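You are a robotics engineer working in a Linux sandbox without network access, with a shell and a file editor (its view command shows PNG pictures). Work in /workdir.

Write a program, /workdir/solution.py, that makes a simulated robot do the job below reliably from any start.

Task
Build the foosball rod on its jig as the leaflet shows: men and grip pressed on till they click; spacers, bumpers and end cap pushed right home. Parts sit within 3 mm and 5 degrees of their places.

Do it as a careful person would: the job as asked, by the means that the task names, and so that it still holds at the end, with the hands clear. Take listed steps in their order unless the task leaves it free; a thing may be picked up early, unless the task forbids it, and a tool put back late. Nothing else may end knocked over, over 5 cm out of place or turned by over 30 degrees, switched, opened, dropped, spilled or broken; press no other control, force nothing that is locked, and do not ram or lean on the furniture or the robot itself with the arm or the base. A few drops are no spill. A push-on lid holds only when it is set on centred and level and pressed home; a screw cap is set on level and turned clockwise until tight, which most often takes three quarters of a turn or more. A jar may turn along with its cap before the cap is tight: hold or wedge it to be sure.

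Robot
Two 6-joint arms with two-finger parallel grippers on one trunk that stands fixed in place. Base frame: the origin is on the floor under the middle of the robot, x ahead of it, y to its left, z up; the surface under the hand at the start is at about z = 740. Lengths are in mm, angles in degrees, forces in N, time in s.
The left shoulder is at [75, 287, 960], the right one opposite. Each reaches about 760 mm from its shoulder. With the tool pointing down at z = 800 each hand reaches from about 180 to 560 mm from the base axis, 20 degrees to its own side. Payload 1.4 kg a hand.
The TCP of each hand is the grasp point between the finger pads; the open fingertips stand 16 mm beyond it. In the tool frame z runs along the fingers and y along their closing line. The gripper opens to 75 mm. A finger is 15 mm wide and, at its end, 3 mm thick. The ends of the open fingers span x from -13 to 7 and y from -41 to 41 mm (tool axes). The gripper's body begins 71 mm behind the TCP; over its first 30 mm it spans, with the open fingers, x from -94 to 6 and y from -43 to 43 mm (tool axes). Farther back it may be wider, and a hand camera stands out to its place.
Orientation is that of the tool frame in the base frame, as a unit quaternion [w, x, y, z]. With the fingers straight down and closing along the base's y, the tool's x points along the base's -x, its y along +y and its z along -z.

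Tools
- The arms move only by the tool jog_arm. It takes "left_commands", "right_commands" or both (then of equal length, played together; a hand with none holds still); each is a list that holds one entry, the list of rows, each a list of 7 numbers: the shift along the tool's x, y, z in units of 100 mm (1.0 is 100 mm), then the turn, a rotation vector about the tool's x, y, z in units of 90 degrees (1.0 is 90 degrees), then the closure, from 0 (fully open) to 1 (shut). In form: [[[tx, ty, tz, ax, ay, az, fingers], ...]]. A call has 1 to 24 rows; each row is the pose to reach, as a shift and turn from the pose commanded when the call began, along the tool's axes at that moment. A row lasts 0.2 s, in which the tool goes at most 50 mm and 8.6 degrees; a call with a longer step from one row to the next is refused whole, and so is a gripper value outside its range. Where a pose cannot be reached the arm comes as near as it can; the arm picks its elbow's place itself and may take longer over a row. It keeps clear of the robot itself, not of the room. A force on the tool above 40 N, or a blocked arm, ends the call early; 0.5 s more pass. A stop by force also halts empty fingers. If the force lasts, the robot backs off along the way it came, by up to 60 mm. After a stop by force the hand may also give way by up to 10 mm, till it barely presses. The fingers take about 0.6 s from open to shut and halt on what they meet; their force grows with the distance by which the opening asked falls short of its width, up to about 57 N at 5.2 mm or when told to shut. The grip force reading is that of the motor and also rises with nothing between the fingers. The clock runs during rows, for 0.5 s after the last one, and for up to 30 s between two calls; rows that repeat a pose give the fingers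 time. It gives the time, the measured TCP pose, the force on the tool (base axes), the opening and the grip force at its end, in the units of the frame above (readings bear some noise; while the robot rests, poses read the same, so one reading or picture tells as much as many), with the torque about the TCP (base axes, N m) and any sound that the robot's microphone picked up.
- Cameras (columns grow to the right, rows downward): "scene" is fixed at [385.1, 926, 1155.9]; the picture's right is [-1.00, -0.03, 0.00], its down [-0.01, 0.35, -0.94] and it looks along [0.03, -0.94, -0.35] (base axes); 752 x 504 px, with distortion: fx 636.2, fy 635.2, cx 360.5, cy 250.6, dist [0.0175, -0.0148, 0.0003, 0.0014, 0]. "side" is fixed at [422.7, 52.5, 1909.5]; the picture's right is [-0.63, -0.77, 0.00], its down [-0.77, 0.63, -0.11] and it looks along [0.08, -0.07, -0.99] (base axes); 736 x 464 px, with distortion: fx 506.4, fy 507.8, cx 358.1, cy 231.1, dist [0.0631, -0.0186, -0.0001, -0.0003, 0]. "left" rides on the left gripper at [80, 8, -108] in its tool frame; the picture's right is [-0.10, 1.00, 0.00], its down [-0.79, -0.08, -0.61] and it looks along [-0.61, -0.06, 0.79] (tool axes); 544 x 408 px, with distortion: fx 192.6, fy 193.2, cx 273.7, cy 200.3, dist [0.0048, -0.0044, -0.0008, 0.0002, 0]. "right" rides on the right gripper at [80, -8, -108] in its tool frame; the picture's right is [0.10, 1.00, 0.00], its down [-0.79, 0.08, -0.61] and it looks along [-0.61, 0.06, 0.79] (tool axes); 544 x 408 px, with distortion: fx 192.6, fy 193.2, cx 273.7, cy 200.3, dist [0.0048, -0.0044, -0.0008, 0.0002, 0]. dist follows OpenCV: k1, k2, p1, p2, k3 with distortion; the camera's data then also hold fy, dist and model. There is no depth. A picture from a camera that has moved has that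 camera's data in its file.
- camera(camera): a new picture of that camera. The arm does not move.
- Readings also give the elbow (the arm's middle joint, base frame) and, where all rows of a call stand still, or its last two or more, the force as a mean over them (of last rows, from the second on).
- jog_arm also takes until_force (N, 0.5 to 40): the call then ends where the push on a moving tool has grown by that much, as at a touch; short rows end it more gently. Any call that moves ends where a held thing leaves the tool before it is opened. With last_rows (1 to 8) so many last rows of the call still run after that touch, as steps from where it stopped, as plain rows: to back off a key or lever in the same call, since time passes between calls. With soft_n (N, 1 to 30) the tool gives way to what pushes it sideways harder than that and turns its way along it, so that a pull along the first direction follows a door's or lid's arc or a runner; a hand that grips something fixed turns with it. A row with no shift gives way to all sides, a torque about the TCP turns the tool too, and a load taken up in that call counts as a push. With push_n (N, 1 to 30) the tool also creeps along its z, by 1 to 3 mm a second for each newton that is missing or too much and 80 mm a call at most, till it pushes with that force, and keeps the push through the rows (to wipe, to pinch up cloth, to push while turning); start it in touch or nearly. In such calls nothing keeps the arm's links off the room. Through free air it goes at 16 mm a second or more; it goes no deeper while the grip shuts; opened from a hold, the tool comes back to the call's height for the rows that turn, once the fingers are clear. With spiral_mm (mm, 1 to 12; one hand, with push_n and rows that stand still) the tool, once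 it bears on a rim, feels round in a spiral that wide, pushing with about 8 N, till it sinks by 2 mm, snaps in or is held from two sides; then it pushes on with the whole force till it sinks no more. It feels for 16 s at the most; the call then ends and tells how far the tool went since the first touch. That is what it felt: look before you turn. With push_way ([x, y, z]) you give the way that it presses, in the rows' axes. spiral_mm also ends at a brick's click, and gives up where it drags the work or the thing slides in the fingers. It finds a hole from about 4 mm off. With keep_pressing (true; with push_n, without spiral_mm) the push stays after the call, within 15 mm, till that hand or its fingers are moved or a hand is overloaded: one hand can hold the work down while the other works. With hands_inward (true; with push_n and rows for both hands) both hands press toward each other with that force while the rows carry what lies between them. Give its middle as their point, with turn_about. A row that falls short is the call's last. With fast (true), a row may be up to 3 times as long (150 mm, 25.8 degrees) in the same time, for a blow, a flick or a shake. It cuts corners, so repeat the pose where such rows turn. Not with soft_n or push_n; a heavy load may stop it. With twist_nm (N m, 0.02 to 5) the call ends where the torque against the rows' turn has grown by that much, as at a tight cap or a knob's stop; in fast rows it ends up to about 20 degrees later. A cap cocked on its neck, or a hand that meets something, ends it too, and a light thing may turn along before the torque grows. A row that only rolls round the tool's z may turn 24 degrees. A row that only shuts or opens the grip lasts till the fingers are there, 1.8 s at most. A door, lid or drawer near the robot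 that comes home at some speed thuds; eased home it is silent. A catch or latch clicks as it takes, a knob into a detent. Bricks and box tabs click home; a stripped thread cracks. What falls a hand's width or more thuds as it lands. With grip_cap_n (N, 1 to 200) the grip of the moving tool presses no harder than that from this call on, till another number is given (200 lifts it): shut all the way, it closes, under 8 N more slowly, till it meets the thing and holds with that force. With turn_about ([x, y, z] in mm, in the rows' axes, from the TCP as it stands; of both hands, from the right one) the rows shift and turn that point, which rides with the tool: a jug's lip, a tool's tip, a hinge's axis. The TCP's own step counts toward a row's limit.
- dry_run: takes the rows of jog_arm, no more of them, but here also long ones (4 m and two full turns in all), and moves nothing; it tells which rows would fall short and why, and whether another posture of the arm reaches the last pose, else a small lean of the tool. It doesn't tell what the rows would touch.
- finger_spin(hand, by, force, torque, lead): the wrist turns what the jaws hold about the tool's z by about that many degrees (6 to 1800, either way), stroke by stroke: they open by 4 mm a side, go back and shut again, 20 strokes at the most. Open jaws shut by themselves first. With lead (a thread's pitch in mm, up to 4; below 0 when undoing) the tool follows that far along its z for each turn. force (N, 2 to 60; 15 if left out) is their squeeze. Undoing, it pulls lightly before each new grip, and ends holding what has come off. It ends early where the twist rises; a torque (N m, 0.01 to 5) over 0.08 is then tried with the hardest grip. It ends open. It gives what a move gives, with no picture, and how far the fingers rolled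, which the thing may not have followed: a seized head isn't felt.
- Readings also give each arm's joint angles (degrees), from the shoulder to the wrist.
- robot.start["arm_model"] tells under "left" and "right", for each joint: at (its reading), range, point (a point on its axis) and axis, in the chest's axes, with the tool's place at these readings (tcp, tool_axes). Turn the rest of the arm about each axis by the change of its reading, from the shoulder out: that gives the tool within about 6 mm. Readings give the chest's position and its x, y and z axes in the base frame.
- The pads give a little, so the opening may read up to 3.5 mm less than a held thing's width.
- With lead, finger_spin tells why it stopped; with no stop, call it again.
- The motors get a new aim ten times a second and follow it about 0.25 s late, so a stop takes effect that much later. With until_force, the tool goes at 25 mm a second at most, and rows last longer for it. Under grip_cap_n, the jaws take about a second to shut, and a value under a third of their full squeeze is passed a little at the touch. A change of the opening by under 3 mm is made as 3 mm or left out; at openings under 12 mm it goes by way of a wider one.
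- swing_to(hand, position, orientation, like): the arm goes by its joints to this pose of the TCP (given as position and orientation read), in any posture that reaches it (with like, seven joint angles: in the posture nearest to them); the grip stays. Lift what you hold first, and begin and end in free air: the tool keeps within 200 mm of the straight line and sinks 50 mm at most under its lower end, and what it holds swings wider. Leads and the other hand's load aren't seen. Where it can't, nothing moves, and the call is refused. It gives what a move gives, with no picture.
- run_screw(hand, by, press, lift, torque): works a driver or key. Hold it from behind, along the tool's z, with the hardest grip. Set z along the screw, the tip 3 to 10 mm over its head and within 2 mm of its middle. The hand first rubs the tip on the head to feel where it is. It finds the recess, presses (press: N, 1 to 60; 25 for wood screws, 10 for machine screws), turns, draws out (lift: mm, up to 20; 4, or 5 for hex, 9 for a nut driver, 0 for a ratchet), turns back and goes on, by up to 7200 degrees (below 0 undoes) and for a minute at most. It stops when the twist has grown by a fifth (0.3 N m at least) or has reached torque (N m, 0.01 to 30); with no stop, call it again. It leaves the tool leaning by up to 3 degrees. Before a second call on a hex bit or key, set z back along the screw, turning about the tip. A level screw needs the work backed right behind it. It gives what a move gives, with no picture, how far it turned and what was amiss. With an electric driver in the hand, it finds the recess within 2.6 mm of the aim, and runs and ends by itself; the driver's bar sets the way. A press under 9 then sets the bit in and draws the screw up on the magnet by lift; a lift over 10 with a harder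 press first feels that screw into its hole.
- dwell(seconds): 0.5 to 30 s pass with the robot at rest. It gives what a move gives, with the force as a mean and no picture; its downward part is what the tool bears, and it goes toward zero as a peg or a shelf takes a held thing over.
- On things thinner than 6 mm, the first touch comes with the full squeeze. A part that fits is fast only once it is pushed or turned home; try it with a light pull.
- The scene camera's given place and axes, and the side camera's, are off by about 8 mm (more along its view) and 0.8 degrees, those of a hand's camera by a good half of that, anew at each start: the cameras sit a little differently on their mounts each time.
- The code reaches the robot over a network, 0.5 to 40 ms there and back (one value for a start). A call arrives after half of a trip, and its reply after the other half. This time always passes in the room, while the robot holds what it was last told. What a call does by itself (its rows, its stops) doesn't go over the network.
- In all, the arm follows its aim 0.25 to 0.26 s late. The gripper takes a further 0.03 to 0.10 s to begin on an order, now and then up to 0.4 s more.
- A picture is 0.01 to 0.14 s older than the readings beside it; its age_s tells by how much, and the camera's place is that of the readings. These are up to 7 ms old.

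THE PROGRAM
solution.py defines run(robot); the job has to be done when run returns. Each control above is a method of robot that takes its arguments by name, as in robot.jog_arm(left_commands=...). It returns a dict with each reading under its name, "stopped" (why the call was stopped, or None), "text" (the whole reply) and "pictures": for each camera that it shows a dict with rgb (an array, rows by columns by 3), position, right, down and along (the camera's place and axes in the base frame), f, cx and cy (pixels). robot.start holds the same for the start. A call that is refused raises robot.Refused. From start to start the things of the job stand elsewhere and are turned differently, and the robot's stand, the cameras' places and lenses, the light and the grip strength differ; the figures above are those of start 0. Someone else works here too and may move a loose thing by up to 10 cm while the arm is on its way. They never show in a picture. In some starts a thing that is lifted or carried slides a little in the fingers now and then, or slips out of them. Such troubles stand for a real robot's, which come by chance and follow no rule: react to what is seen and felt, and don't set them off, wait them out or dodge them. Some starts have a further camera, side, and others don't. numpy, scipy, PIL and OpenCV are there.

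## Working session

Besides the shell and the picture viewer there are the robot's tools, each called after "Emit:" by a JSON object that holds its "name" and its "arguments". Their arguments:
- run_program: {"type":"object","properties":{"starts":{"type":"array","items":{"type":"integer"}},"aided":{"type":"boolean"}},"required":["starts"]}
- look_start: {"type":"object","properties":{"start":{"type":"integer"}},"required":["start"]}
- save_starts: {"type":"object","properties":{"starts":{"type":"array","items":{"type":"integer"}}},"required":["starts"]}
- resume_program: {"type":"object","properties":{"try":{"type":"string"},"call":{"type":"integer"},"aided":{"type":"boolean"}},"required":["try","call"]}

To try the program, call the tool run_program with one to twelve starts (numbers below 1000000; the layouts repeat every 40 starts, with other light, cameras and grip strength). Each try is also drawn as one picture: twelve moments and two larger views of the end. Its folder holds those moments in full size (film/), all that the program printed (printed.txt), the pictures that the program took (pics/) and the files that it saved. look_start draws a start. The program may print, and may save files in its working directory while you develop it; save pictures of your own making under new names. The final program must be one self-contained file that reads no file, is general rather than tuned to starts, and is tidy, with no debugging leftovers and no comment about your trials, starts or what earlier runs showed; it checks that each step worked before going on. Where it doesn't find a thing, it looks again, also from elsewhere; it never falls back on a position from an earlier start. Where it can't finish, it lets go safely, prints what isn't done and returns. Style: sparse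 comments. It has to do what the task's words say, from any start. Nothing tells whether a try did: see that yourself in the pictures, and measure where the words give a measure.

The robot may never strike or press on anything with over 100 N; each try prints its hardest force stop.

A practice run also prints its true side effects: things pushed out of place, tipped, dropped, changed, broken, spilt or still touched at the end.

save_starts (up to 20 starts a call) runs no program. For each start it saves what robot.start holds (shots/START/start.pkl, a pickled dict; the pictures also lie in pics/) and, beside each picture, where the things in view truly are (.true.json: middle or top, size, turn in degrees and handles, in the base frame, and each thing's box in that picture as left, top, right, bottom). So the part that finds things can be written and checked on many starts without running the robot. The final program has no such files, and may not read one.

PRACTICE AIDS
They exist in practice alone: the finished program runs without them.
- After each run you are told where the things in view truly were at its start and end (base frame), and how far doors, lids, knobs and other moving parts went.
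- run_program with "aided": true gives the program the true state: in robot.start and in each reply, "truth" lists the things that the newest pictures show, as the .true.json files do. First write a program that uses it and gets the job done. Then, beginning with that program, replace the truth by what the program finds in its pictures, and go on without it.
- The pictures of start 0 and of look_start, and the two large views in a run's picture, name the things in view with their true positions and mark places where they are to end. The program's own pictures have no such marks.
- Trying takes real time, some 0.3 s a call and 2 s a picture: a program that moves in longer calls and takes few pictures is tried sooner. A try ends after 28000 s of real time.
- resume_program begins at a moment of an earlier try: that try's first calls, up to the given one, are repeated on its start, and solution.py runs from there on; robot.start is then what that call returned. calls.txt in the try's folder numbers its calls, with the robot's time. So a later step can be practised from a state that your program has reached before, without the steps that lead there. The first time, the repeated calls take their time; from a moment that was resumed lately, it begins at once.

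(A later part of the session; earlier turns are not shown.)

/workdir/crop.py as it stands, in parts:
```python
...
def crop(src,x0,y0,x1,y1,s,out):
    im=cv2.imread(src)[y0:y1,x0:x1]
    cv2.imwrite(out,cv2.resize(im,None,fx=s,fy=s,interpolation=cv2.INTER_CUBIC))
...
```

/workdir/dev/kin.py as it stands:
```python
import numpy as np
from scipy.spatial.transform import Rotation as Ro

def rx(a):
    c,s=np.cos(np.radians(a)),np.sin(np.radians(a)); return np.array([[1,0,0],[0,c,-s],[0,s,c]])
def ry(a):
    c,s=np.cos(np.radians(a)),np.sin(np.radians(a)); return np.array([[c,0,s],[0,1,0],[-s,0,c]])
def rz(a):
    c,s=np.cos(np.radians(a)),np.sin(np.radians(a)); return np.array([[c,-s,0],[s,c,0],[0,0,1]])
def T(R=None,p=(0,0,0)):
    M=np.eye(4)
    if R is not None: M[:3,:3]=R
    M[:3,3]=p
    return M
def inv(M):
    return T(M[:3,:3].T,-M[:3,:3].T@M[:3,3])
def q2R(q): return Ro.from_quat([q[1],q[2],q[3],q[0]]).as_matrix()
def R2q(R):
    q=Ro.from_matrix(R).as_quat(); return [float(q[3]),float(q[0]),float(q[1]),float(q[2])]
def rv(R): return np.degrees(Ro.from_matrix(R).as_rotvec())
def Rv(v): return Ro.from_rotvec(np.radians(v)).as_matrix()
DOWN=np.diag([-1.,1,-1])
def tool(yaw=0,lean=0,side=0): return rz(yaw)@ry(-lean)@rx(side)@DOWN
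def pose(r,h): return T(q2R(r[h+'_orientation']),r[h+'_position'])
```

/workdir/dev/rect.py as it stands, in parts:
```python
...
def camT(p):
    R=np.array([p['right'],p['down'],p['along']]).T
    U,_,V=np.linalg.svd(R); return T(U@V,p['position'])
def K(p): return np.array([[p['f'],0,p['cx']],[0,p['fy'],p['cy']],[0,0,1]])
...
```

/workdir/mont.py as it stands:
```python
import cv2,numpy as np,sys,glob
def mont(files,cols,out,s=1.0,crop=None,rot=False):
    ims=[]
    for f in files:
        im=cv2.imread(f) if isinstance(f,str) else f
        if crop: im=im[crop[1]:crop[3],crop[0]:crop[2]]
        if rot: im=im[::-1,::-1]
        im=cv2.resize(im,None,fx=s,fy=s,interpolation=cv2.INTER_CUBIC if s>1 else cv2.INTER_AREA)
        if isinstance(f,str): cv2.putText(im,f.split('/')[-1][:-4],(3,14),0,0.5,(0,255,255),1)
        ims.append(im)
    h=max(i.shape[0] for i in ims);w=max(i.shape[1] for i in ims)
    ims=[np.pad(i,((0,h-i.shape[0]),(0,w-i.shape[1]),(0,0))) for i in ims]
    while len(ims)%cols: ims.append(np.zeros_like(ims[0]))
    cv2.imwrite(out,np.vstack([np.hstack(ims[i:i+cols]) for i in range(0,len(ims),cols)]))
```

View /workdir/v/a.png

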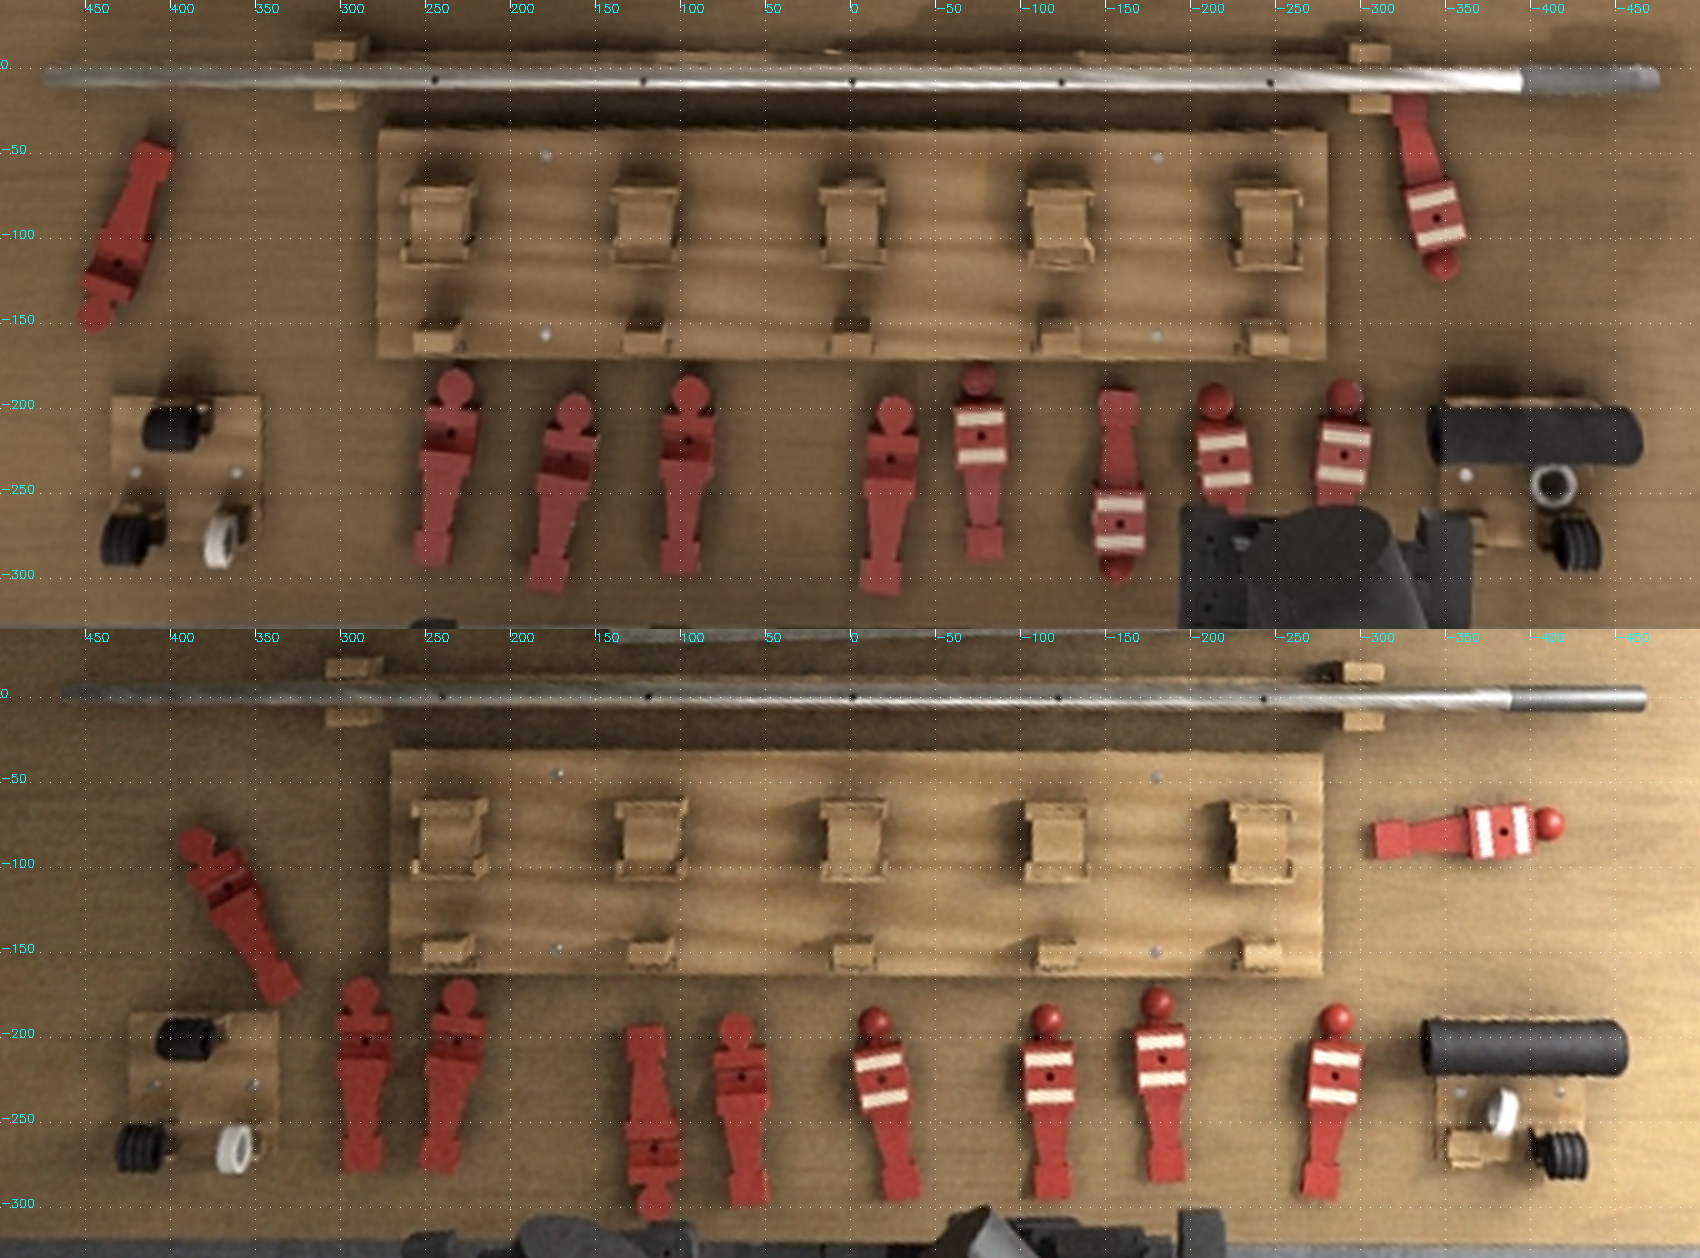

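```bash
cd /workdir/dev; cat > a_base.py <<'E'
"""Builds the foosball rod on its jig with two soft arms, guided by edge fits of known shapes."""
import itertools

import cv2
import numpy as np
from scipy import ndimage
from scipy.spatial import ConvexHull
from scipy.spatial.transform import Rotation

EX, EY, EZ = np.eye(3)
DOWN = np.diag([-1.0, 1.0, -1.0])
HANDS = ("left", "right")
SIDE = {"left": 1, "right": -1}
norm = np.linalg.norm


# ---------------------------------------------------------------- poses (mm, degrees)

def turn(vector):
    return cv2.Rodrigues(np.radians(np.asarray(vector, float)))[0]


def rotvec(R):
    return np.degrees(Rotation.from_matrix(R[:3, :3]).as_rotvec())


def rx(a):
    return turn(EX * a)


def ry(a):
    return turn(EY * a)


def rz(a):
    return turn(EZ * a)


def pose(p=(0, 0, 0), R=None):
    M = np.eye(4)
    M[:3, 3] = p
    if R is not None:
        M[:3, :3] = R
    return M


def inv(M):
    return pose(-M[:3, :3].T @ M[:3, 3], M[:3, :3].T)


def carry(M, points):
    return np.asarray(points, float) @ M[:3, :3].T + M[:3, 3]


def shifted(M, d):
    return pose(M[:3, 3] + d, M[:3, :3])


def twist(x, centre):
    """The motion that shifts by x[:3] and turns by x[3:] about centre."""
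    R = turn(x[3:6])
    return pose(centre + x[:3] - R @ centre, R)


def gap(A, B):
    """Shift and turn, in world axes, that take pose B to pose A."""
    return np.r_[A[:3, 3] - B[:3, 3], rotvec(A[:3, :3] @ B[:3, :3].T)]


def nudged(M, x):
    return twist(np.asarray(x, float), M[:3, 3]) @ M


def unit(v):
    return v / np.maximum(norm(v, axis=-1, keepdims=True), 1e-9)


def heading(v):
    return np.degrees(np.arctan2(v[1], v[0]))


def wrap(a):
    return (a + 180) % 360 - 180


def skew(v):
    return np.array([[0, -v[2], v[1]], [v[2], 0, -v[0]], [-v[1], v[0], 0]])


def recentre(old, new):
    """Maps a twist about one centre to the same motion about another."""
    A = np.eye(6)
    A[:3, 3:] = -skew(np.radians(new - old))
    return A


def spread(shift, angle, axes=None):
    """Covariance of a twist from its standard deviations along the given axes."""
    A = np.kron(np.eye(2), np.eye(3) if axes is None else axes[:3, :3])
    return A @ np.diag(np.r_[np.broadcast_to(shift, 3), np.broadcast_to(angle, 3)] ** 2) @ A.T

E
cat > b_vision.py <<'E'

# ---------------------------------------------------------------- shapes and their edges

TABLE, WOOD, RED, WHITE, BLACK, STEEL, FINGER = range(7)


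def box(x0, x1, y0, y1, z0, z1):
    return np.array(list(itertools.product((x0, x1), (y0, y1), (z0, z1))), float)


def circle(r, x, n=24):
    a = np.arange(n) * 2 * np.pi / n
    return np.c_[np.full(n, float(x)), r * np.cos(a), r * np.sin(a)]


def cylinder(r, x0, x1, n=24):
    return np.r_[circle(r, x0, n), circle(r, x1, n)]


class Shape:
    """Convex parts as (corners, material) and flat marks as (corners, normal, material)."""

    def __init__(self, parts, marks=(), step=1.5):
        corners, edges, planes, first = [], [], [], []
        count = 0
        for points, _ in parts:
            hull = ConvexHull(points)
            n = hull.equations[:, :3]
            first.append(sum(map(len, planes)))
            planes.append(hull.equations[np.unique(np.round(hull.equations, 3) + 0.0, axis=0, return_index=True)[1]])
            for i, (simplex, others) in enumerate(zip(hull.simplices, hull.neighbors)):
                for k, j in enumerate(others):
                    if j > i and n[i] @ n[j] < 0.9995:
                        edges.append((*(np.delete(simplex, k) + count), *n[i], *n[j], -1))
            corners.append(points)
            count += len(points)
        for points, normal, material in marks:
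            edges += [(count + i, count + (i + 1) % len(points), *normal, *normal, material) for i in range(len(points))]
            corners.append(points)
            count += len(points)
        self.parts = [p for p, _ in parts]
        self.corners = np.vstack(corners)
        self.planes, self.first = np.vstack(planes).astype(np.float32), np.array(first)
        self.material = np.array([m for _, m in parts])
        self.middles = np.array([(p.min(0) + p.max(0)) / 2 for p in self.parts])
        self.radii = np.array([norm(p - c, axis=1).max() for p, c in zip(self.parts, self.middles)])
        edges = np.array(edges)
        ends = edges[:, :2].astype(int)
        length = norm(self.corners[ends[:, 1]] - self.corners[ends[:, 0]], axis=1)
        pieces = np.ceil(length / step).astype(int)
        which = np.repeat(np.arange(len(edges)), pieces)
        self.ends = ends[which]
        self.share = np.concatenate([(np.arange(k) + 0.5) / k for k in pieces])[:, None]
        a, b = self.corners[self.ends[:, 0]], self.corners[self.ends[:, 1]]
        self.points, self.tangents = a + self.share * (b - a), unit(b - a)
        self.lengths = (length / pieces)[which]
        self.n1, self.n2, self.mark = edges[which, 2:5], edges[which, 5:8], edges[which, 8].astype(int)
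        self.smooth = ((self.n1 * self.n2).sum(1) > 0.86) & (self.mark < 0)
        self.lot = np.arange(len(which)) * 0.618034 % 1

    def cast(self, eye, rays):
        """Distance, material and normal of the first hit of each unit ray."""
        best, material, normal = np.full(len(rays), np.inf), np.zeros(len(rays), int), np.zeros((len(rays), 3))
        to = self.middles - eye
        near = (to ** 2).sum(1) - np.maximum(rays @ to.T, 0) ** 2 < self.radii ** 2
        stops = np.r_[self.first[1:], len(self.planes)]
        for k in np.flatnonzero(near.any(0)):
            i = np.flatnonzero(near[:, k])
            planes = self.planes[self.first[k]:stops[k]]
            slope = rays[i] @ planes[:, :3].T + 1e-12
            t = -(planes[:, :3] @ eye + planes[:, 3]) / slope
            entries = np.where(slope < 0, t, -np.inf)
            entry = entries.max(1)
            hit = (entry > 0) & (entry < np.where(slope > 0, t, np.inf).min(1)) & (entry < best[i])
            i = i[hit]
            best[i], material[i], normal[i] = entry[hit], self.material[k], planes[entries[hit].argmax(1), :3]
        return best, material, normal


def cast(bodies, eye, rays):
    best, material, normal = np.full(len(rays), np.inf), np.zeros(len(rays), int), np.tile(EZ, (len(rays), 1))
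    for shape, M in bodies:
        t, m, n = shape.cast(carry(inv(M), eye), rays @ M[:3, :3])
        hit = t < best
        best[hit], material[hit], normal[hit] = t[hit], m[hit], n[hit] @ M[:3, :3].T
    return best, material, normal


class View:
    """A picture with its lens, the camera's pose and the channels in which edges are sought."""

    def __init__(self, picture):
        self.rgb = picture["rgb"]
        self.f = np.array([picture["f"], picture.get("fy", picture["f"])])
        self.c = np.array([picture["cx"], picture["cy"]])
        self.dist = np.asarray(picture.get("dist", np.zeros(5)), float)
        u, _, v = np.linalg.svd(np.array([picture["right"], picture["down"], picture["along"]]).T)
        self.pose = pose(picture["position"], u @ v)
        self.size = np.array(self.rgb.shape[1::-1])
        r, g, b = np.moveaxis(cv2.GaussianBlur(self.rgb.astype(np.float32), (0, 0), 0.6), 2, 0)
        self.light = (r + g + b) / 3
        level = np.percentile(self.light, 70)
        self.bright = np.log(self.light + 0.6 * level)
        self.red = (r - 1.6 * g + 0.6 * b) / (r + 0.15 * level)
        self.warm = (r - b) / (self.light + 0.4 * level)
        self.blue = np.log(b + 0.6 * level)

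    def project(self, points):
        p = carry(inv(self.pose), points)
        z = np.maximum(p[..., 2], 1e-3)
        x, y = np.clip(p[..., 0] / z, -2.5, 2.5), np.clip(p[..., 1] / z, -2.5, 2.5)
        k1, k2, p1, p2, k3 = self.dist
        s = np.minimum(x * x + y * y, 1.1 * ((self.size / self.f / 2) ** 2).sum())
        radial = 1 + s * (k1 + s * (k2 + s * k3))
        return np.stack([x * radial + 2 * p1 * x * y + p2 * (s + 2 * x * x),
                         y * radial + 2 * p2 * x * y + p1 * (s + 2 * y * y)], -1) * self.f + self.c

    def rays(self, pixels):
        K = np.array([[self.f[0], 0, self.c[0]], [0, self.f[1], self.c[1]], [0, 0, 1]])
        xy = cv2.undistortPoints(np.asarray(pixels, float).reshape(-1, 1, 2), K, self.dist)[:, 0]
        return unit(np.c_[xy, np.ones(len(xy))]) @ self.pose[:3, :3].T

    def on_plane(self, pixels, z):
        d, eye = self.rays(pixels), self.pose[:3, 3]
        return eye + d * ((z - eye[2]) / np.minimum(d[:, 2], -1e-3))[:, None]

    def inside(self, pixels, margin=2):
        return ((pixels > margin) & (pixels < self.size - 1 - margin)).all(-1)

    def sample(self, channel, pixels):
        pixels = pixels.astype(np.float32).reshape(len(pixels), -1, 2)
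        return cv2.remap(channel, pixels[..., 0], pixels[..., 1], cv2.INTER_LINEAR, borderMode=cv2.BORDER_REPLICATE)


class Edges:
    """The visible edge points of some bodies, with the material on either side of each."""

    def __init__(self, view, bodies, others=(), spacing=2.5, most=900):
        eye, found = view.pose[:3, 3], []
        for number, (shape, M) in enumerate(bodies):
            to_eye = carry(inv(M), eye) - shape.points
            a, b = (shape.n1 * to_eye).sum(1) > 0, (shape.n2 * to_eye).sum(1) > 0
            i = np.flatnonzero(np.where(shape.smooth, a != b, a | b))
            p = carry(M, shape.points[i])
            uv = view.project(p)
            along = view.project(p + 0.2 * shape.tangents[i] @ M[:3, :3].T) - uv
            size = norm(along, axis=1) * 5 * shape.lengths[i]
            keep = view.inside(uv) & ((p - eye) @ view.pose[:3, 2] > 15)
            found.append(np.c_[p, uv, unit(along), shape.lot[i] / (size + 1e-9), shape.mark[i], i, i * 0 + number][keep])
        found = np.vstack(found)
        found = found[found[:, 7] < 1 / spacing]
        found = found[np.argsort(found[:, 7])[:int(most * 2.5)]]
        everything = list(bodies) + list(others)
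        if len(found):
            depth = norm(found[:, :3] - eye, axis=1)
            found = found[cast(everything, eye, unit(found[:, :3] - eye))[0] > depth - 0.35]
        uv, across = found[:, 3:5], found[:, [6, 5]] * [1, -1]
        sides = np.zeros((len(found), 2), int)
        keep = np.zeros(len(found), bool)
        if len(found):
            (t0, m0, n0), (t1, m1, n1) = (cast(everything, eye, view.rays(uv + s * across)) for s in (-0.8, 0.8))
            mark = found[:, 8].astype(int)
            jump = np.abs(np.minimum(t0, 1e4) - np.minimum(t1, 1e4)) > 0.06 * norm(found[:, :3] - eye, axis=1)
            keep = (m0 != m1) | ((n0 * n1).sum(1) < 0.85) | jump
            # Marks run anticlockwise round their normal, which tells the side they lie on.
            sides = np.c_[m0, np.where(mark >= 0, mark, m1)]
            keep = (keep | (mark >= 0)) & ~((sides[:, 0] >= BLACK) & (sides[:, 0] != STEEL) & np.isin(sides[:, 1], (BLACK, FINGER)))
        keep &= np.cumsum(keep) <= most
        self.points, self.uv, self.across, self.sides = found[keep, :3], uv[keep], across[keep], sides[keep]
        self.index, self.body = found[keep, 9].astype(int), found[keep, 10].astype(int)
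        self.view = view

    def slopes(self, centre):
        """Pixels that each point moves across its edge per unit of twist about centre."""
        view = self.view
        p = carry(inv(view.pose), self.points)
        n = self.across * view.f
        g = np.c_[n, -(n * p[:, :2]).sum(1) / p[:, 2]] / p[:, 2:] @ view.pose[:3, :3].T
        return np.c_[g, np.radians(np.cross(self.points - centre, g))]

    def strengths(self, reach, step=0.5):
        """How much like its edge the picture is at each offset across it."""
        view = self.view
        t = np.arange(-reach - step, reach + 1.5 * step, step)
        pixels = self.uv[:, None] + t[:, None] * self.across[:, None]
        along = self.across[:, None, ::-1] * [1, -1]

        def rise(channel, rows):
            v = sum(view.sample(channel, pixels[rows] + k * along[rows]) for k in (-1, 0, 1)) / 3
            return (v[:, 2:] - v[:, :-2]) / (2 * step)

        out = np.zeros((len(pixels), len(t) - 2), np.float32)
        open_rows = np.ones(len(pixels), bool)
        for materials, channel, sign, scale in (((BLACK, FINGER), view.bright, -1, 0.07), ((WHITE,), view.blue, 1, 0.1),
                                                ((RED,), view.red, 1, 0.05), ((STEEL,), view.warm, -1, 0.06)):
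            side = np.isin(self.sides, materials).astype(int) @ [-1, 1]
            rows = open_rows & (side != 0)
            if rows.any():
                out[rows] = np.maximum(rise(channel, rows) * sign * side[rows, None], 0) / scale
            open_rows &= ~rows
        if open_rows.any():
            out[open_rows] = np.abs(rise(view.bright, open_rows)) / 0.035
        return t[1:-1], out * view.inside(pixels[:, 1:-1], 0)

    def peaks(self, reach):
        """Offsets and strengths of the edge-like peaks across each point, zero where there is none."""
        t, s = self.strengths(reach + 0.5)
        a, b, c = s[:, :-2], s[:, 1:-1], s[:, 2:]
        top = (b > a) & (b >= c) & (b > 0.2)
        return t[1:-1] + 0.25 * (a - c) / np.minimum(a - 2 * b + c, -1e-6) * top, b * top


def match(offsets, strengths, expected, sigma):
    """Soft choice among the peaks: the offset to aim for and the weight that it deserves."""
    w = strengths ** 2 / (1 + strengths ** 1.5) * np.exp(-0.5 * ((offsets - expected[:, None]) / sigma) ** 2)
    total = w.sum(1)
    return (w * offsets).sum(1) / (total + 1e-9), total / (total + 0.35)


def search(edges, centre, cov, rng):
    """The twist within the prior that lays most edge points on edges, by narrowing random trials."""
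    J = edges.slopes(centre)[:400]
    root = np.linalg.cholesky(cov + 1e-8 * np.eye(6))
    J = (J @ root).astype(np.float32)
    wide = np.percentile(norm(J, axis=1), 80)
    if wide < 0.7:
        return np.zeros(6)
    t, s = edges.strengths(min(np.ceil(3 * wide) + 2, 70))
    s = s[:400] ** 2 / (1 + s[:400] ** 2)
    s = s - ndimage.uniform_filter1d(s, 31, axis=1, mode="nearest") * 0.7
    rows = np.arange(len(s)) * len(t)
    trials, scale = rng.standard_normal((4000, 6)) * 1.2, 1.0
    for _ in range(9):
        scale *= 0.6
        blur = max(1.0, wide * scale * 0.6)
        smooth = ndimage.gaussian_filter1d(s, blur, axis=1, mode="constant").ravel() * blur ** 0.5
        at = np.clip((trials.astype(np.float32) @ J.T - t[0]) * 2 + 0.5, 0, len(t) - 1).astype(np.int32)
        score = smooth[at + rows].sum(1) - 0.4 * (trials ** 2).sum(1)
        best = trials[np.argsort(-score)[:40]]
        if wide * scale < 0.3:
            break
        steps = (best[rng.integers(40, size=1200)] - best[rng.integers(40, size=1200)]) * 0.5
        trials = np.r_[best, best[rng.integers(40, size=1200)] + steps + rng.standard_normal((1200, 6)) * scale * 0.3]
    return root @ best[0]


class Fit:
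    """Moves bodies as one, within a prior on their twist about centre, till their edges match the picture."""

    def __init__(self, view, bodies, centre, cov, others=(), riders=(), most=900, seek=True):
        rng = np.random.default_rng(0)
        prior = np.linalg.inv(cov + 1e-8 * np.eye(6))
        x, info = np.zeros(6), prior
        self.count, self.score = 0, 0.0
        left = cov
        for stage in range(0 if seek else 2, 4):
            M = twist(x, centre)
            edges = Edges(view, [(s, M @ P) for s, P in bodies], list(others) + [(s, M @ P) for s, P in riders], most=most)
            self.count = len(edges.uv)
            if self.count < 12:
                self.score = 0.0
                break
            here = centre + x[:3]
            if stage < 2:
                x = x + search(edges, here, left, rng)
                J = edges.slopes(here)
                left = np.linalg.inv(prior + J.T @ J / len(J) / 2.5 ** 2)
                continue
            J = edges.slopes(here)
            offsets, strengths = edges.peaks(4)
            d = np.zeros(6)
            for sigma in (1.5, 1.2, 0.9, 0.7) if stage == 2 else (0.8, 0.6, 0.6):
                aim, w = match(offsets, strengths, J @ d, sigma)
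                # Neighbouring points err together, so many of them count for few.
                k = w / (0.8 ** 2 + 0.002 * len(w))
                info = prior + J.T @ (J * k[:, None])
                d = np.linalg.solve(info, J.T @ (k * aim) - prior @ x)
            x = x + d
            self.score, self.edges, self.weights = w.mean(), edges, w
        self.x, self.move, self.cov, self.info = x, twist(x, centre), np.linalg.inv(info), info - prior
        self.surprise = float(np.sqrt(x @ prior @ x))

E
cat > geo.py <<'E'
# parametrised geometry for calibration
G=dict(bx0=-88,bx1=46,by=275,bz=10, nx0=-24,nx1=15,ny=15,nz=32, wz=36, wt=3, wy0=15.8,wy1=19, sx0=-13,sx1=9,
       ex0=-28,ex1=18,ey=19, px0=-78,px1=-66,py=12,pz=42, scy=177,scx0=-74,scx1=30,scr=3.3, rodx=79,rodz=30,
       ry0=283,ry1=307,rxw=19,rz=34,rin=8.5, sbx=15,sbz=6, pinz=12.7)
def jig_parts(g):
    P=[(box(g['bx0'],g['bx1'],-g['by'],g['by'],0,g['bz']),WOOD)]
    for y in range(-240,241,120):
        N=[box(g['nx0'],g['nx1'],-g['ny'],g['ny'],g['bz'],g['nz']),
           box(g['ex0'],g['nx0'],-g['ey'],g['ey'],g['bz'],g['wz']),box(g['nx1'],g['ex1'],-g['ey'],g['ey'],g['bz'],g['wz']),
           box(g['px0'],g['px1'],-g['py'],g['py'],g['bz'],g['pz'])]
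        for s in (-1,1):
            N+=[box(g['nx0'],g['sx0'],s*g['wy0'],s*g['wy1'],g['bz'],g['wz']),box(g['sx1'],g['nx1'],s*g['wy0'],s*g['wy1'],g['bz'],g['wz'])]
        P+=[(n+[0,y,0],WOOD) for n in N]
    for s in (-1,1):
        for t in (-1,1):
            P.append((box(g['rodx']+t*g['rin'],g['rodx']+t*g['rxw'],s*g['ry0'],s*g['ry1'],0,g['rz']),WOOD))
    P.append((box(g['rodx']-g['sbx'],g['rodx']+g['sbx'],-g['ry0'],g['ry0'],0,g['sbz']),WOOD))
    M=[(circle(g['scr'],0,12)[:,[1,2,0]]+[x,y,g['bz']+.3],EZ,STEEL) for x in (g['scx0'],g['scx1']) for y in (-g['scy'],g['scy'])]
    return P,M
def rod_parts(g):
    P=[(cylinder(7.95,y,y+155,24)[:,[1,0,2]],STEEL) for y in range(-465,465,155)]
    for y in range(-240,241,120):
        P.append((np.r_[cylinder(2,-g['pinz']+2,g['pinz']-2,12),cylinder(.8,-g['pinz'],g['pinz'],12)][:,[1,2,0]]+[0,y,0],BLACK))
    return P,[]
S=dict(tx0=-23,tx1=14,tw=15,td=14,gr=8.3,lx=-58,lw0=12,lw1=7.5,ld0=7,ld1=4.5,fx=-78,fw=10,fd=6,hx=27,ha=11,hb=10,hc=9,nw=5,nd=5,hr=2.5,s0=-19,s1=-11,s2=5,s3=12,sw=14.5)
def shell_parts(g,striped):
    w,d,r=g['tw'],g['td'],g['gr']
    a=np.radians([0,30,60,90]); arc=np.c_[r*np.cos(a),-r*np.sin(a)]
    def prism(xz): return np.array([(x,y,z) for x,z in xz for y in (-w,w)])
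    P=[]
    for s,end in ((-1,g['tx0']),(1,g['tx1'])):
        P.append(prism([(end,0),(s*r,0),(s*r,-d),(end,-d)]))
        for (x0,z0),(x1,z1) in zip(arc[:-1],arc[1:]):
            P.append(prism([(s*x0,z0),(s*x1,z1),(s*x1,-d),(s*x0,-d)]))
    P.append(np.r_[box(g['tx0'],g['tx0'],-g['lw0'],g['lw0'],-g['ld0'],0)[:4],box(g['lx'],g['lx'],-g['lw1'],g['lw1'],-g['ld1'],0)[:4]])
    P.append(box(g['fx'],g['lx'],-g['fw'],g['fw'],-g['fd'],0))
    P.append(box(g['tx1'],g['hx']-6,-g['nw'],g['nw'],-g['nd'],0))
    head=np.vstack([circle(np.cos(e),-np.sin(e),20) for e in np.radians([0,22,45,67])]+[[[-1,0,0]]])[:,[1,2,0]]
    P.append(head*[g['ha'],g['hb'],g['hc']]+[g['hx'],0,0])
    hole=circle(g['hr'],0,12)[:,[1,2,0]]
    M=[(hole+[0,0,-r*.97],EZ,BLACK),(hole[::-1]+[0,0,-d],-EZ,BLACK)]
    if striped:
        for x0,x1 in ((g['s0'],g['s1']),(g['s2'],g['s3'])):
            M.append((np.array([(x0,-g['sw'],-d),(x0,g['sw'],-d),(x1,g['sw'],-d),(x1,-g['sw'],-d)]),-EZ,WHITE))
    return [(p,RED) for p in P],M
E
cat > dbg.py <<'E'
import pickle,json,glob,time,sys,os
sys.path.insert(0,'/workdir')
from mont import mont
np.set_printoptions(precision=2,suppress=True,linewidth=170)
def overlay(view,bodies,others=(),s=2,crop=None,most=4000,spacing=1.5):
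    im=cv2.resize(np.ascontiguousarray(view.rgb[...,::-1]),None,fx=s,fy=s,interpolation=cv2.INTER_CUBIC)
    if bodies:
        e=Edges(view,bodies,others,spacing=spacing,most=most)
        for (u,v),sd in zip(e.uv,e.sides):
            x,y=int(round((u+.5)*s-.5)),int(round((v+.5)*s-.5))
            im[y:y+1+(s>2.5),x:x+1+(s>2.5)]=(255,255,0) if sd.max()<=1 else (0,255,0)
    if crop: im=im[int(crop[1]*s):int(crop[3]*s),int(crop[0]*s):int(crop[2]*s)]
    return im
def qpose(r,h):
    q=r[h+'_orientation']; return pose(r[h+'_position'],Rotation.from_quat([*q[1:],q[0]]).as_matrix())
def truth(start):
    out={}
    for f in glob.glob(f'/workdir/shots/{start%40}/pics/*.true.json'):
        for t in json.load(open(f))['things']: out[(t['name'],tuple(t['centre']))]=t
    return list(out.values())
E
cat > env.py <<'E'
for _f in ['a_base.py','b_vision.py','geo.py','dbg.py']:
    exec(compile(open('/workdir/dev/'+_f).read(),_f,'exec'))
E
cat > t1.py <<'E'
exec(open('env.py').read())
log=pickle.load(open('../runs/005_start28/log.pkl','rb'))
jig=Shape(*jig_parts(G)); rod=Shape(*rod_parts(G)); sh=[Shape(*shell_parts(S,k)) for k in (0,1)]
W=pose([500,-80,740])
B=[(jig,W),(rod,W@pose([79,0,30]))]
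for t in truth(28):
    if 'shell' in t['name']:
        st='striped' in t['name']
        R=rz(t['yaw']+90)@(rx(180) if st else np.eye(3))
        B.append((sh[st],pose(t['centre'],R)@pose([20,0,7])))
ims=[]
for i in (7,8,9,11,16,22):
    r,c=log[i]; h=list(c['pictures'])[0]; v=View(c['pictures'][h])
    t0=time.time()
    f=Fit(v,B,v.pose[:3,3],spread(6,3))
    v.pose=inv(f.move)@v.pose
    print(i,h,f.x,f.score,f.count,time.time()-t0)
    ims.append(overlay(v,B,s=1.6,crop=(0,0,544,240)))
mont(ims,2,'../v/a.png')
E
python3 t1.py
```

```text
7 right [ 9.82 -0.96 -2.13 -0.79  2.93  2.04] 0.3906426627611001 900 0.23644351959228516
8 right [ 3.9  -2.01 -7.2  -0.37  5.41  2.17] 0.4008754901935635 900 0.22842621803283691
9 right [19.32 -0.2   7.05 -1.06  0.99  1.61] 0.39321340922109355 900 0.2018599510192871
11 right [ 8.29  6.23 -4.73 -0.96  1.79  1.63] 0.4024798760895486 900 0.24776315689086914
16 right [11.15 -2.74 -3.29 -1.86  2.99  1.55] 0.4009498863715981 900 0.24755215644836426
22 left [-6.29  6.18 -1.22 -0.71 -0.68 -1.83] 0.42379537824367375 900 0.20509028434753418
```

View /workdir/v/a.png

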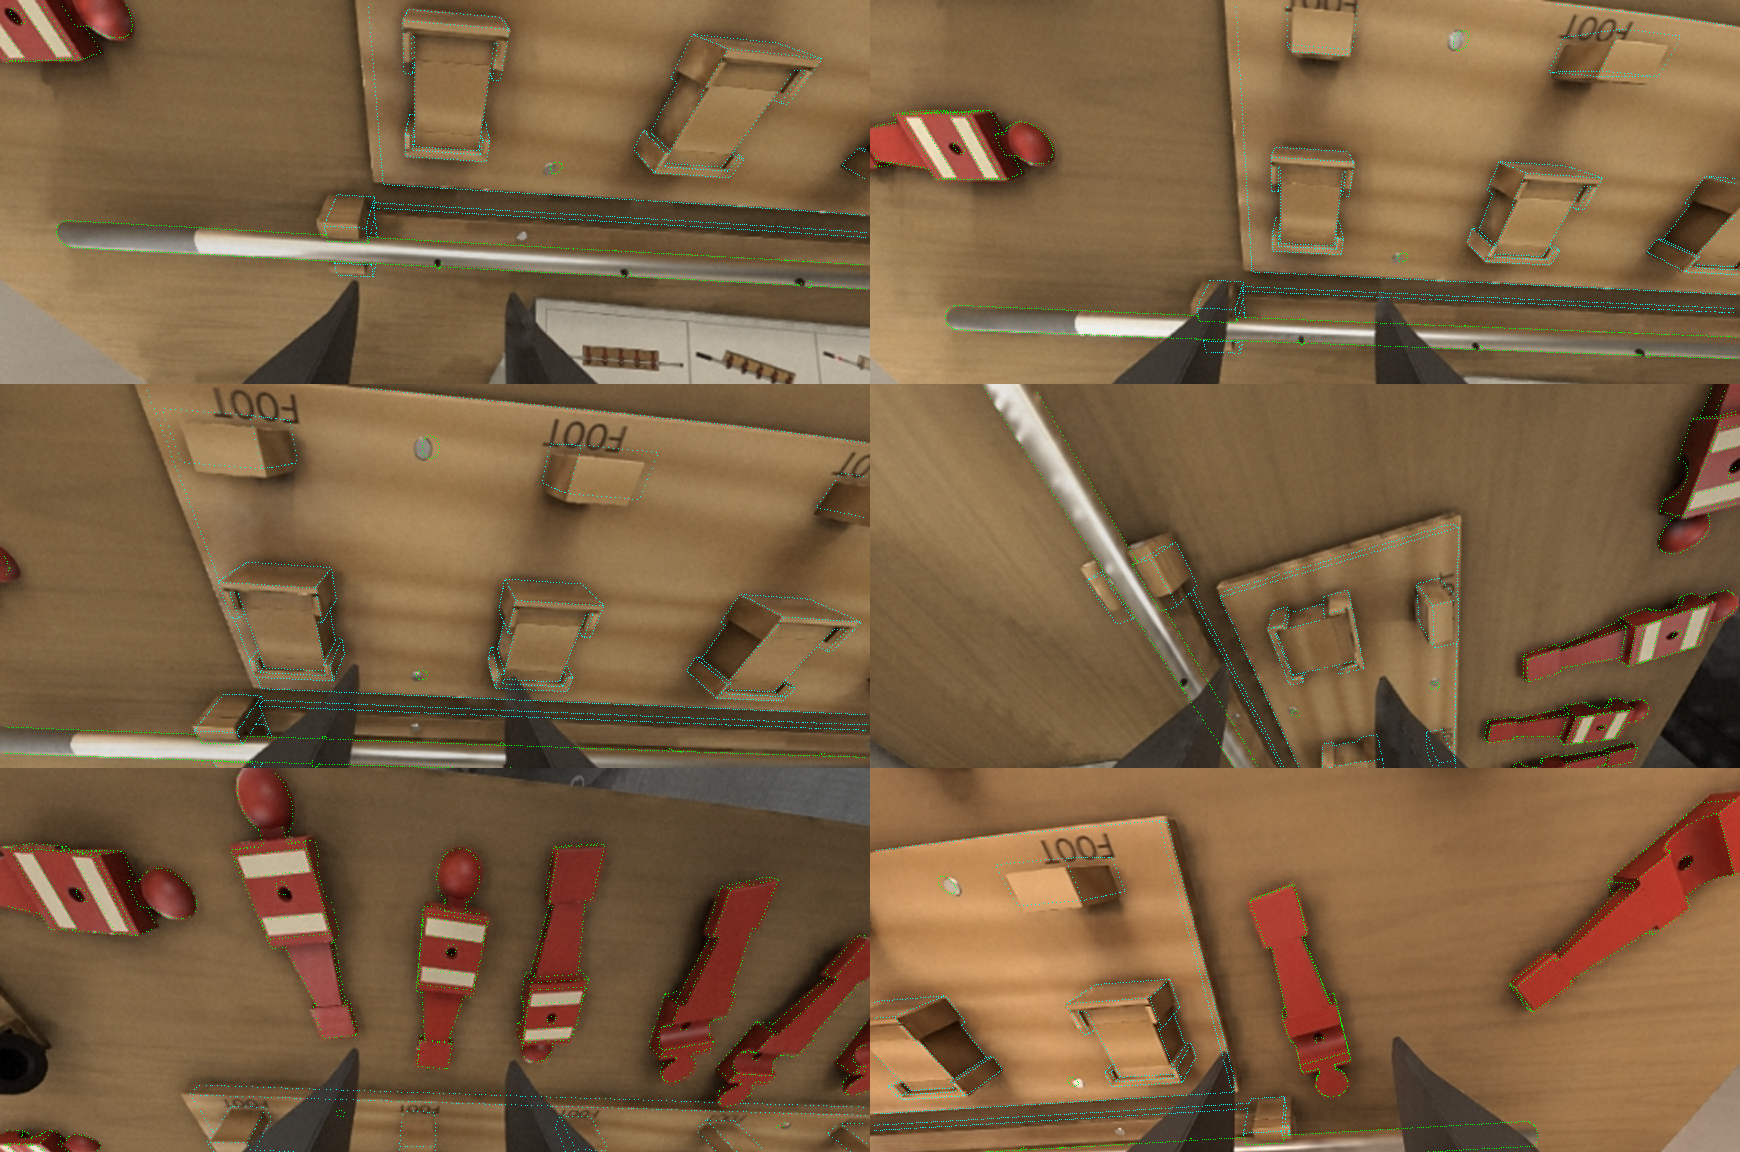

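```bash
cd /workdir/dev && cat > ex3.py <<'E'
import pickle,os,sys
def run(robot):
    log=[];steps=[]
    def go(h,p,R,pic=True):
        try:
            r=robot.swing_to(hand=h,position=[float(x) for x in p],orientation=R2q(R))
        except robot.Refused as e:
            print('refused',p,e); return
        r=robot.dwell(seconds=0.5)
        if pic:
            c=robot.camera(camera=h); log.append((r,c))
        return r
    def jog(h,rows,**k):
        return robot.jog_arm(**{h+'_commands':[[[float(x) for x in r] for r in rows]]},**k)
    X,Y=550,20   # start 24
    for h,s in (('left',1),('right',-1)):
        go(h,[400,Y+s*350,950],tool(0,30),False)
    for h,s in (('left',1),('right',-1)):
        go(h,[X-120,Y+s*420,850],tool(0,-10))
        for g in (0.3,0.6,0.8,1.0,0):
            r=jog(h,[[0]*6+[g]]*3); log.append((r,robot.camera(camera=h)))
        for p,y,l in [([-150,390,830],0,0),([-190,390,810],0,-10),([-160,390,820],80,0),([-160,390,820],-80,0),([-160,300,850],40,10),([-120,400,820],0,30),
                      ([0,240,820],0,10),([0,240,810],0,35),([40,300,815],0,10),([80,330,810],80,30),([80,300,810],-80,30),([10,240,820],80,0),([0,240,820],-80,0),([0,120,810],0,25),([0,0,810],0,40),([10,0,830],0,25),
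                      ([-140,160,790],0,0),([-140,160,790],80,0),([-140,160,790],-80,0),([-140,80,790],0,25),([-100,60,860],0,0),([-140,-40,800],0,20)]:
            R=tool(y*s,l) if abs(y)<70 else ry(-l)@tool(y*s,0)
            go(h,[X+p[0],Y+s*p[1],p[2]],R)
        # small steps
        for P,R in (([X,Y+s*120,850],tool(0,35)),([X-150,Y+s*300,850],tool(0,0))):
            r=go(h,P,R,False); steps.append((h,None,r))
            for ax in range(3):
                for d in [1]*8+[-1]*12:
                    v=np.zeros(7); v[:3]=R.T@np.eye(3)[ax]*d/100
                    steps.append((h,np.eye(3)[ax]*d,jog(h,[v])))
        go(h,[400,Y+s*350,950],tool(0,30),False)
    pickle.dump(log,open('log.pkl','wb'));pickle.dump(steps,open('steps.pkl','wb'))
E
cat kin.py ex3.py > ../solution.py
```

```text
(no output)
```

Emit:
{"name": "run_program", "arguments": {"starts": [24]}}

```text
start 24: the program ran to its end; ended at 312 s after 408 calls; force stops 0; side effects: none; picture: runs/006_start24/film.png
truly, at the start (base frame, mm): plain man shell middle [349.0, 551.0, 747.0], turned 161.0 degrees; plain man shell middle [386.0, 286.0, 747.0], turned -107.0 degrees; plain man shell middle [390.0, 174.0, 747.0], turned -94.0 degrees; plain man shell middle [393.0, 120.0, 747.0], turned -90.0 degrees; plain man shell middle [395.0, 65.0, 747.0], turned -97.0 degrees; spare foosball rod middle [629.0, 20.0, 770.0], turned 0.0 degrees; spacer ring middle [360.0, 385.0, 769.0], turned 180.0 degrees; rod bumper middle [360.0, 448.0, 769.0], turned 142.0 degrees; rod end cap middle [424.0, 415.0, 768.0], turned 90.0 degrees; spacer ring middle [360.0, -345.0, 769.0], turned 0.0 degrees; rod bumper middle [360.0, -400.0, 769.0], turned 24.0 degrees; striped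 man shell middle [391.0, 3.0, 747.0], turned -86.0 degrees; striped man shell middle [380.0, -55.0, 747.0], turned -90.0 degrees; striped man shell middle [382.0, -174.0, 747.0], turned 82.0 degrees; striped man shell middle [382.0, -262.0, 747.0], turned 96.0 degrees; striped man shell middle [555.0, -379.0, 747.0], turned 43.0 degrees
truly, at the end (base frame, mm): plain man shell middle [349.0, 551.0, 747.0], turned 161.0 degrees; plain man shell middle [386.0, 286.0, 747.0], turned -107.0 degrees; plain man shell middle [390.0, 174.0, 747.0], turned -94.0 degrees; plain man shell middle [393.0, 120.0, 747.0], turned -90.0 degrees; plain man shell middle [395.0, 65.0, 747.0], turned -97.0 degrees; spare foosball rod middle [629.0, 20.0, 770.0], turned 0.0 degrees; spacer ring middle [360.0, 385.0, 769.0], turned 180.0 degrees; rod bumper middle [360.0, 448.0, 769.0], turned 142.0 degrees; rod end cap middle [424.0, 415.0, 768.0], turned 90.0 degrees; spacer ring middle [360.0, -345.0, 769.0], turned 0.0 degrees; rod bumper middle [360.0, -400.0, 769.0], turned 24.0 degrees; striped man shell middle [391.0, 3.0, 747.0], turned -86.0 degrees; striped man shell middle [380.0, -55.0, 747.0], turned -90.0 degrees; striped man shell middle [382.0, -174.0, 747.0], turned 82.0 degrees; striped man shell middle [382.0, -262.0, 747.0], turned 96.0 degrees; striped man shell middle [555.0, -379.0, 747.0], turned 43.0 degrees
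refused [590, 320, 815] it found no way there; nothing moved
refused [590, -280, 815] it found no way there; nothing moved
refused [560, 20, 830] it found no way there; nothing moved
```

```bash
cd /workdir/dev; python3 - <<'E'
exec(open('env.py').read())
st=pickle.load(open('../runs/006_start24/steps.pkl','rb'))
P0=None;line=[];cmd=np.zeros(3);k=0
for h,d,r in st:
    if d is None:
        P0=qpose(r,h);cmd=np.zeros(3);print(h,P0[:3,3],r[h+'_joint angles']);k=0;continue
    ax=np.argmax(abs(d));cmd+=d
    line.append(round(qpose(r,h)[ax,3]-P0[ax,3]-cmd[ax]+(cmd[ax]),1));k+=1
    if k%20==0: print('  ax',ax,' '.join(map(str,line)),'| rest',qpose(r,h)[:3,3]-P0[:3,3]-cmd,r[h+'_ft_force']);line=[]
log=pickle.load(open('../runs/006_start24/log.pkl','rb'))
print([ (i,r[list(c['pictures'])[0]+'_gripper_width']) for i,(r,c) in enumerate(log)][:8])
ims=[np.ascontiguousarray(list(log[i][1]['pictures'].values())[0]['rgb'][...,::-1]) for i in (0,1,3,5)]
ims=[(255*(im/255.)**.55).astype(np.uint8) for im in ims]
mont(ims,2,'../v/a.png',2.6,(110,150,440,408))
E
```

```text
left [553.3 141.4 850.1] [20.2, 38.8, 0.0, 86.7, 20.8, 101.8, 17.1]
  ax 0 0.0 -1.1 -0.2 0.9 2.9 3.5 5.1 4.8 4.9 4.3 3.9 0.6 0.2 -1.0 -2.1 -3.9 -5.0 -5.0 -5.7 -7.2 | rest [-3.2 -0.1 -2.8] [1.0, -0.2, 0.2]
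  ax 1 0.3 1.1 1.7 2.7 3.3 4.1 5.3 5.9 5.2 5.4 5.2 4.1 3.6 1.8 0.6 -1.1 -1.7 -2.1 -3.5 -4.1 | rest [-3.3 -0.1  1.9] [-1.1, 1.0, 0.0]
  ax 2 3.1 3.3 3.2 3.1 2.7 4.1 5.4 5.3 5.2 5.0 5.2 5.3 4.4 3.3 3.4 3.2 2.8 1.4 1.5 -0.7 | rest [-3.3 -2.   3.3] [0.3, -0.7, -0.8]
left [399.5 321.6 849. ] [-3.1, 30.2, 0.0, 96.7, 53.3, 90.3, -2.8]
  ax 0 0.0 1.9 2.0 3.3 4.8 6.1 7.0 8.2 7.8 7.4 5.4 4.2 3.4 2.2 1.7 0.0 -0.7 -1.8 -3.2 -3.3 | rest [ 0.7 -1.7  0.6] [1.9, 1.0, 0.6]
  ax 1 -0.7 -0.2 1.0 2.2 2.9 4.1 5.2 5.7 5.2 5.2 4.3 4.0 3.1 1.7 0.6 -0.7 -1.1 -2.5 -2.9 -4.2 | rest [-0.2 -0.2  0.1] [0.7, 0.2, 0.6]
  ax 2 0.1 0.5 1.3 2.6 3.7 4.0 4.9 6.6 6.2 6.3 6.4 5.0 4.7 3.3 3.0 2.1 1.7 1.3 1.1 -0.8 | rest [ 0.4 -1.1  3.2] [0.1, -0.3, -0.2]
right [549.4 -99.3 847.1] [25.1, 42.3, 0.0, 81.0, 24.4, 104.2, 20.9]
  ax 0 0.0 1.3 2.8 3.0 5.0 5.9 7.1 8.4 7.7 7.2 3.9 3.1 2.1 1.7 0.5 0.5 -0.5 -1.3 -2.5 -3.7 | rest [ 0.3 -1.3 -1.1] [1.2, 0.6, -0.4]
  ax 1 -0.5 -0.5 0.8 1.8 3.0 2.9 5.0 6.5 5.6 5.0 4.6 4.2 3.0 1.7 1.2 1.2 -1.5 -2.6 -3.0 -4.5 | rest [ 0.5 -0.5  0.9] [-1.1, -0.2, -0.3]
  ax 2 2.0 1.9 2.1 2.7 4.8 5.1 6.9 7.2 7.2 7.2 7.2 6.2 6.1 4.4 3.9 3.9 2.7 2.7 2.2 1.7 | rest [ 0.3 -0.4  5.7] [-1.0, -0.7, 0.5]
right [ 400.2 -282.2  848.9] [2.7, 30.2, 0.0, 96.6, 53.3, 90.2, 3.1]
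  ax 0 -0.1 0.5 2.3 2.4 5.2 5.2 6.0 7.8 7.8 7.5 5.0 3.9 3.4 1.8 0.9 -0.6 -1.2 -3.0 -3.5 -5.6 | rest [-1.6  1.4  0.3] [1.1, 0.3, -0.3]
  ax 1 1.9 2.7 3.4 4.6 5.7 6.7 7.8 9.3 8.8 8.5 7.5 6.6 5.0 3.9 3.6 2.4 1.9 0.4 -0.1 -1.3 | rest [-0.8  2.7  0.3] [0.2, 0.0, -0.8]
  ax 2 1.1 2.3 2.4 2.4 3.1 3.4 4.7 6.5 6.3 5.9 5.8 5.6 5.1 5.1 4.3 3.7 2.3 0.8 0.4 -0.5 | rest [1.3 1.4 3.5] [0.5, 1.0, 1.0]
[(0, 75.1), (1, 53.1), (2, 29.9), (3, 15.1), (4, 0.0), (5, 75.1), (6, 75.1), (7, 75.1)]
```

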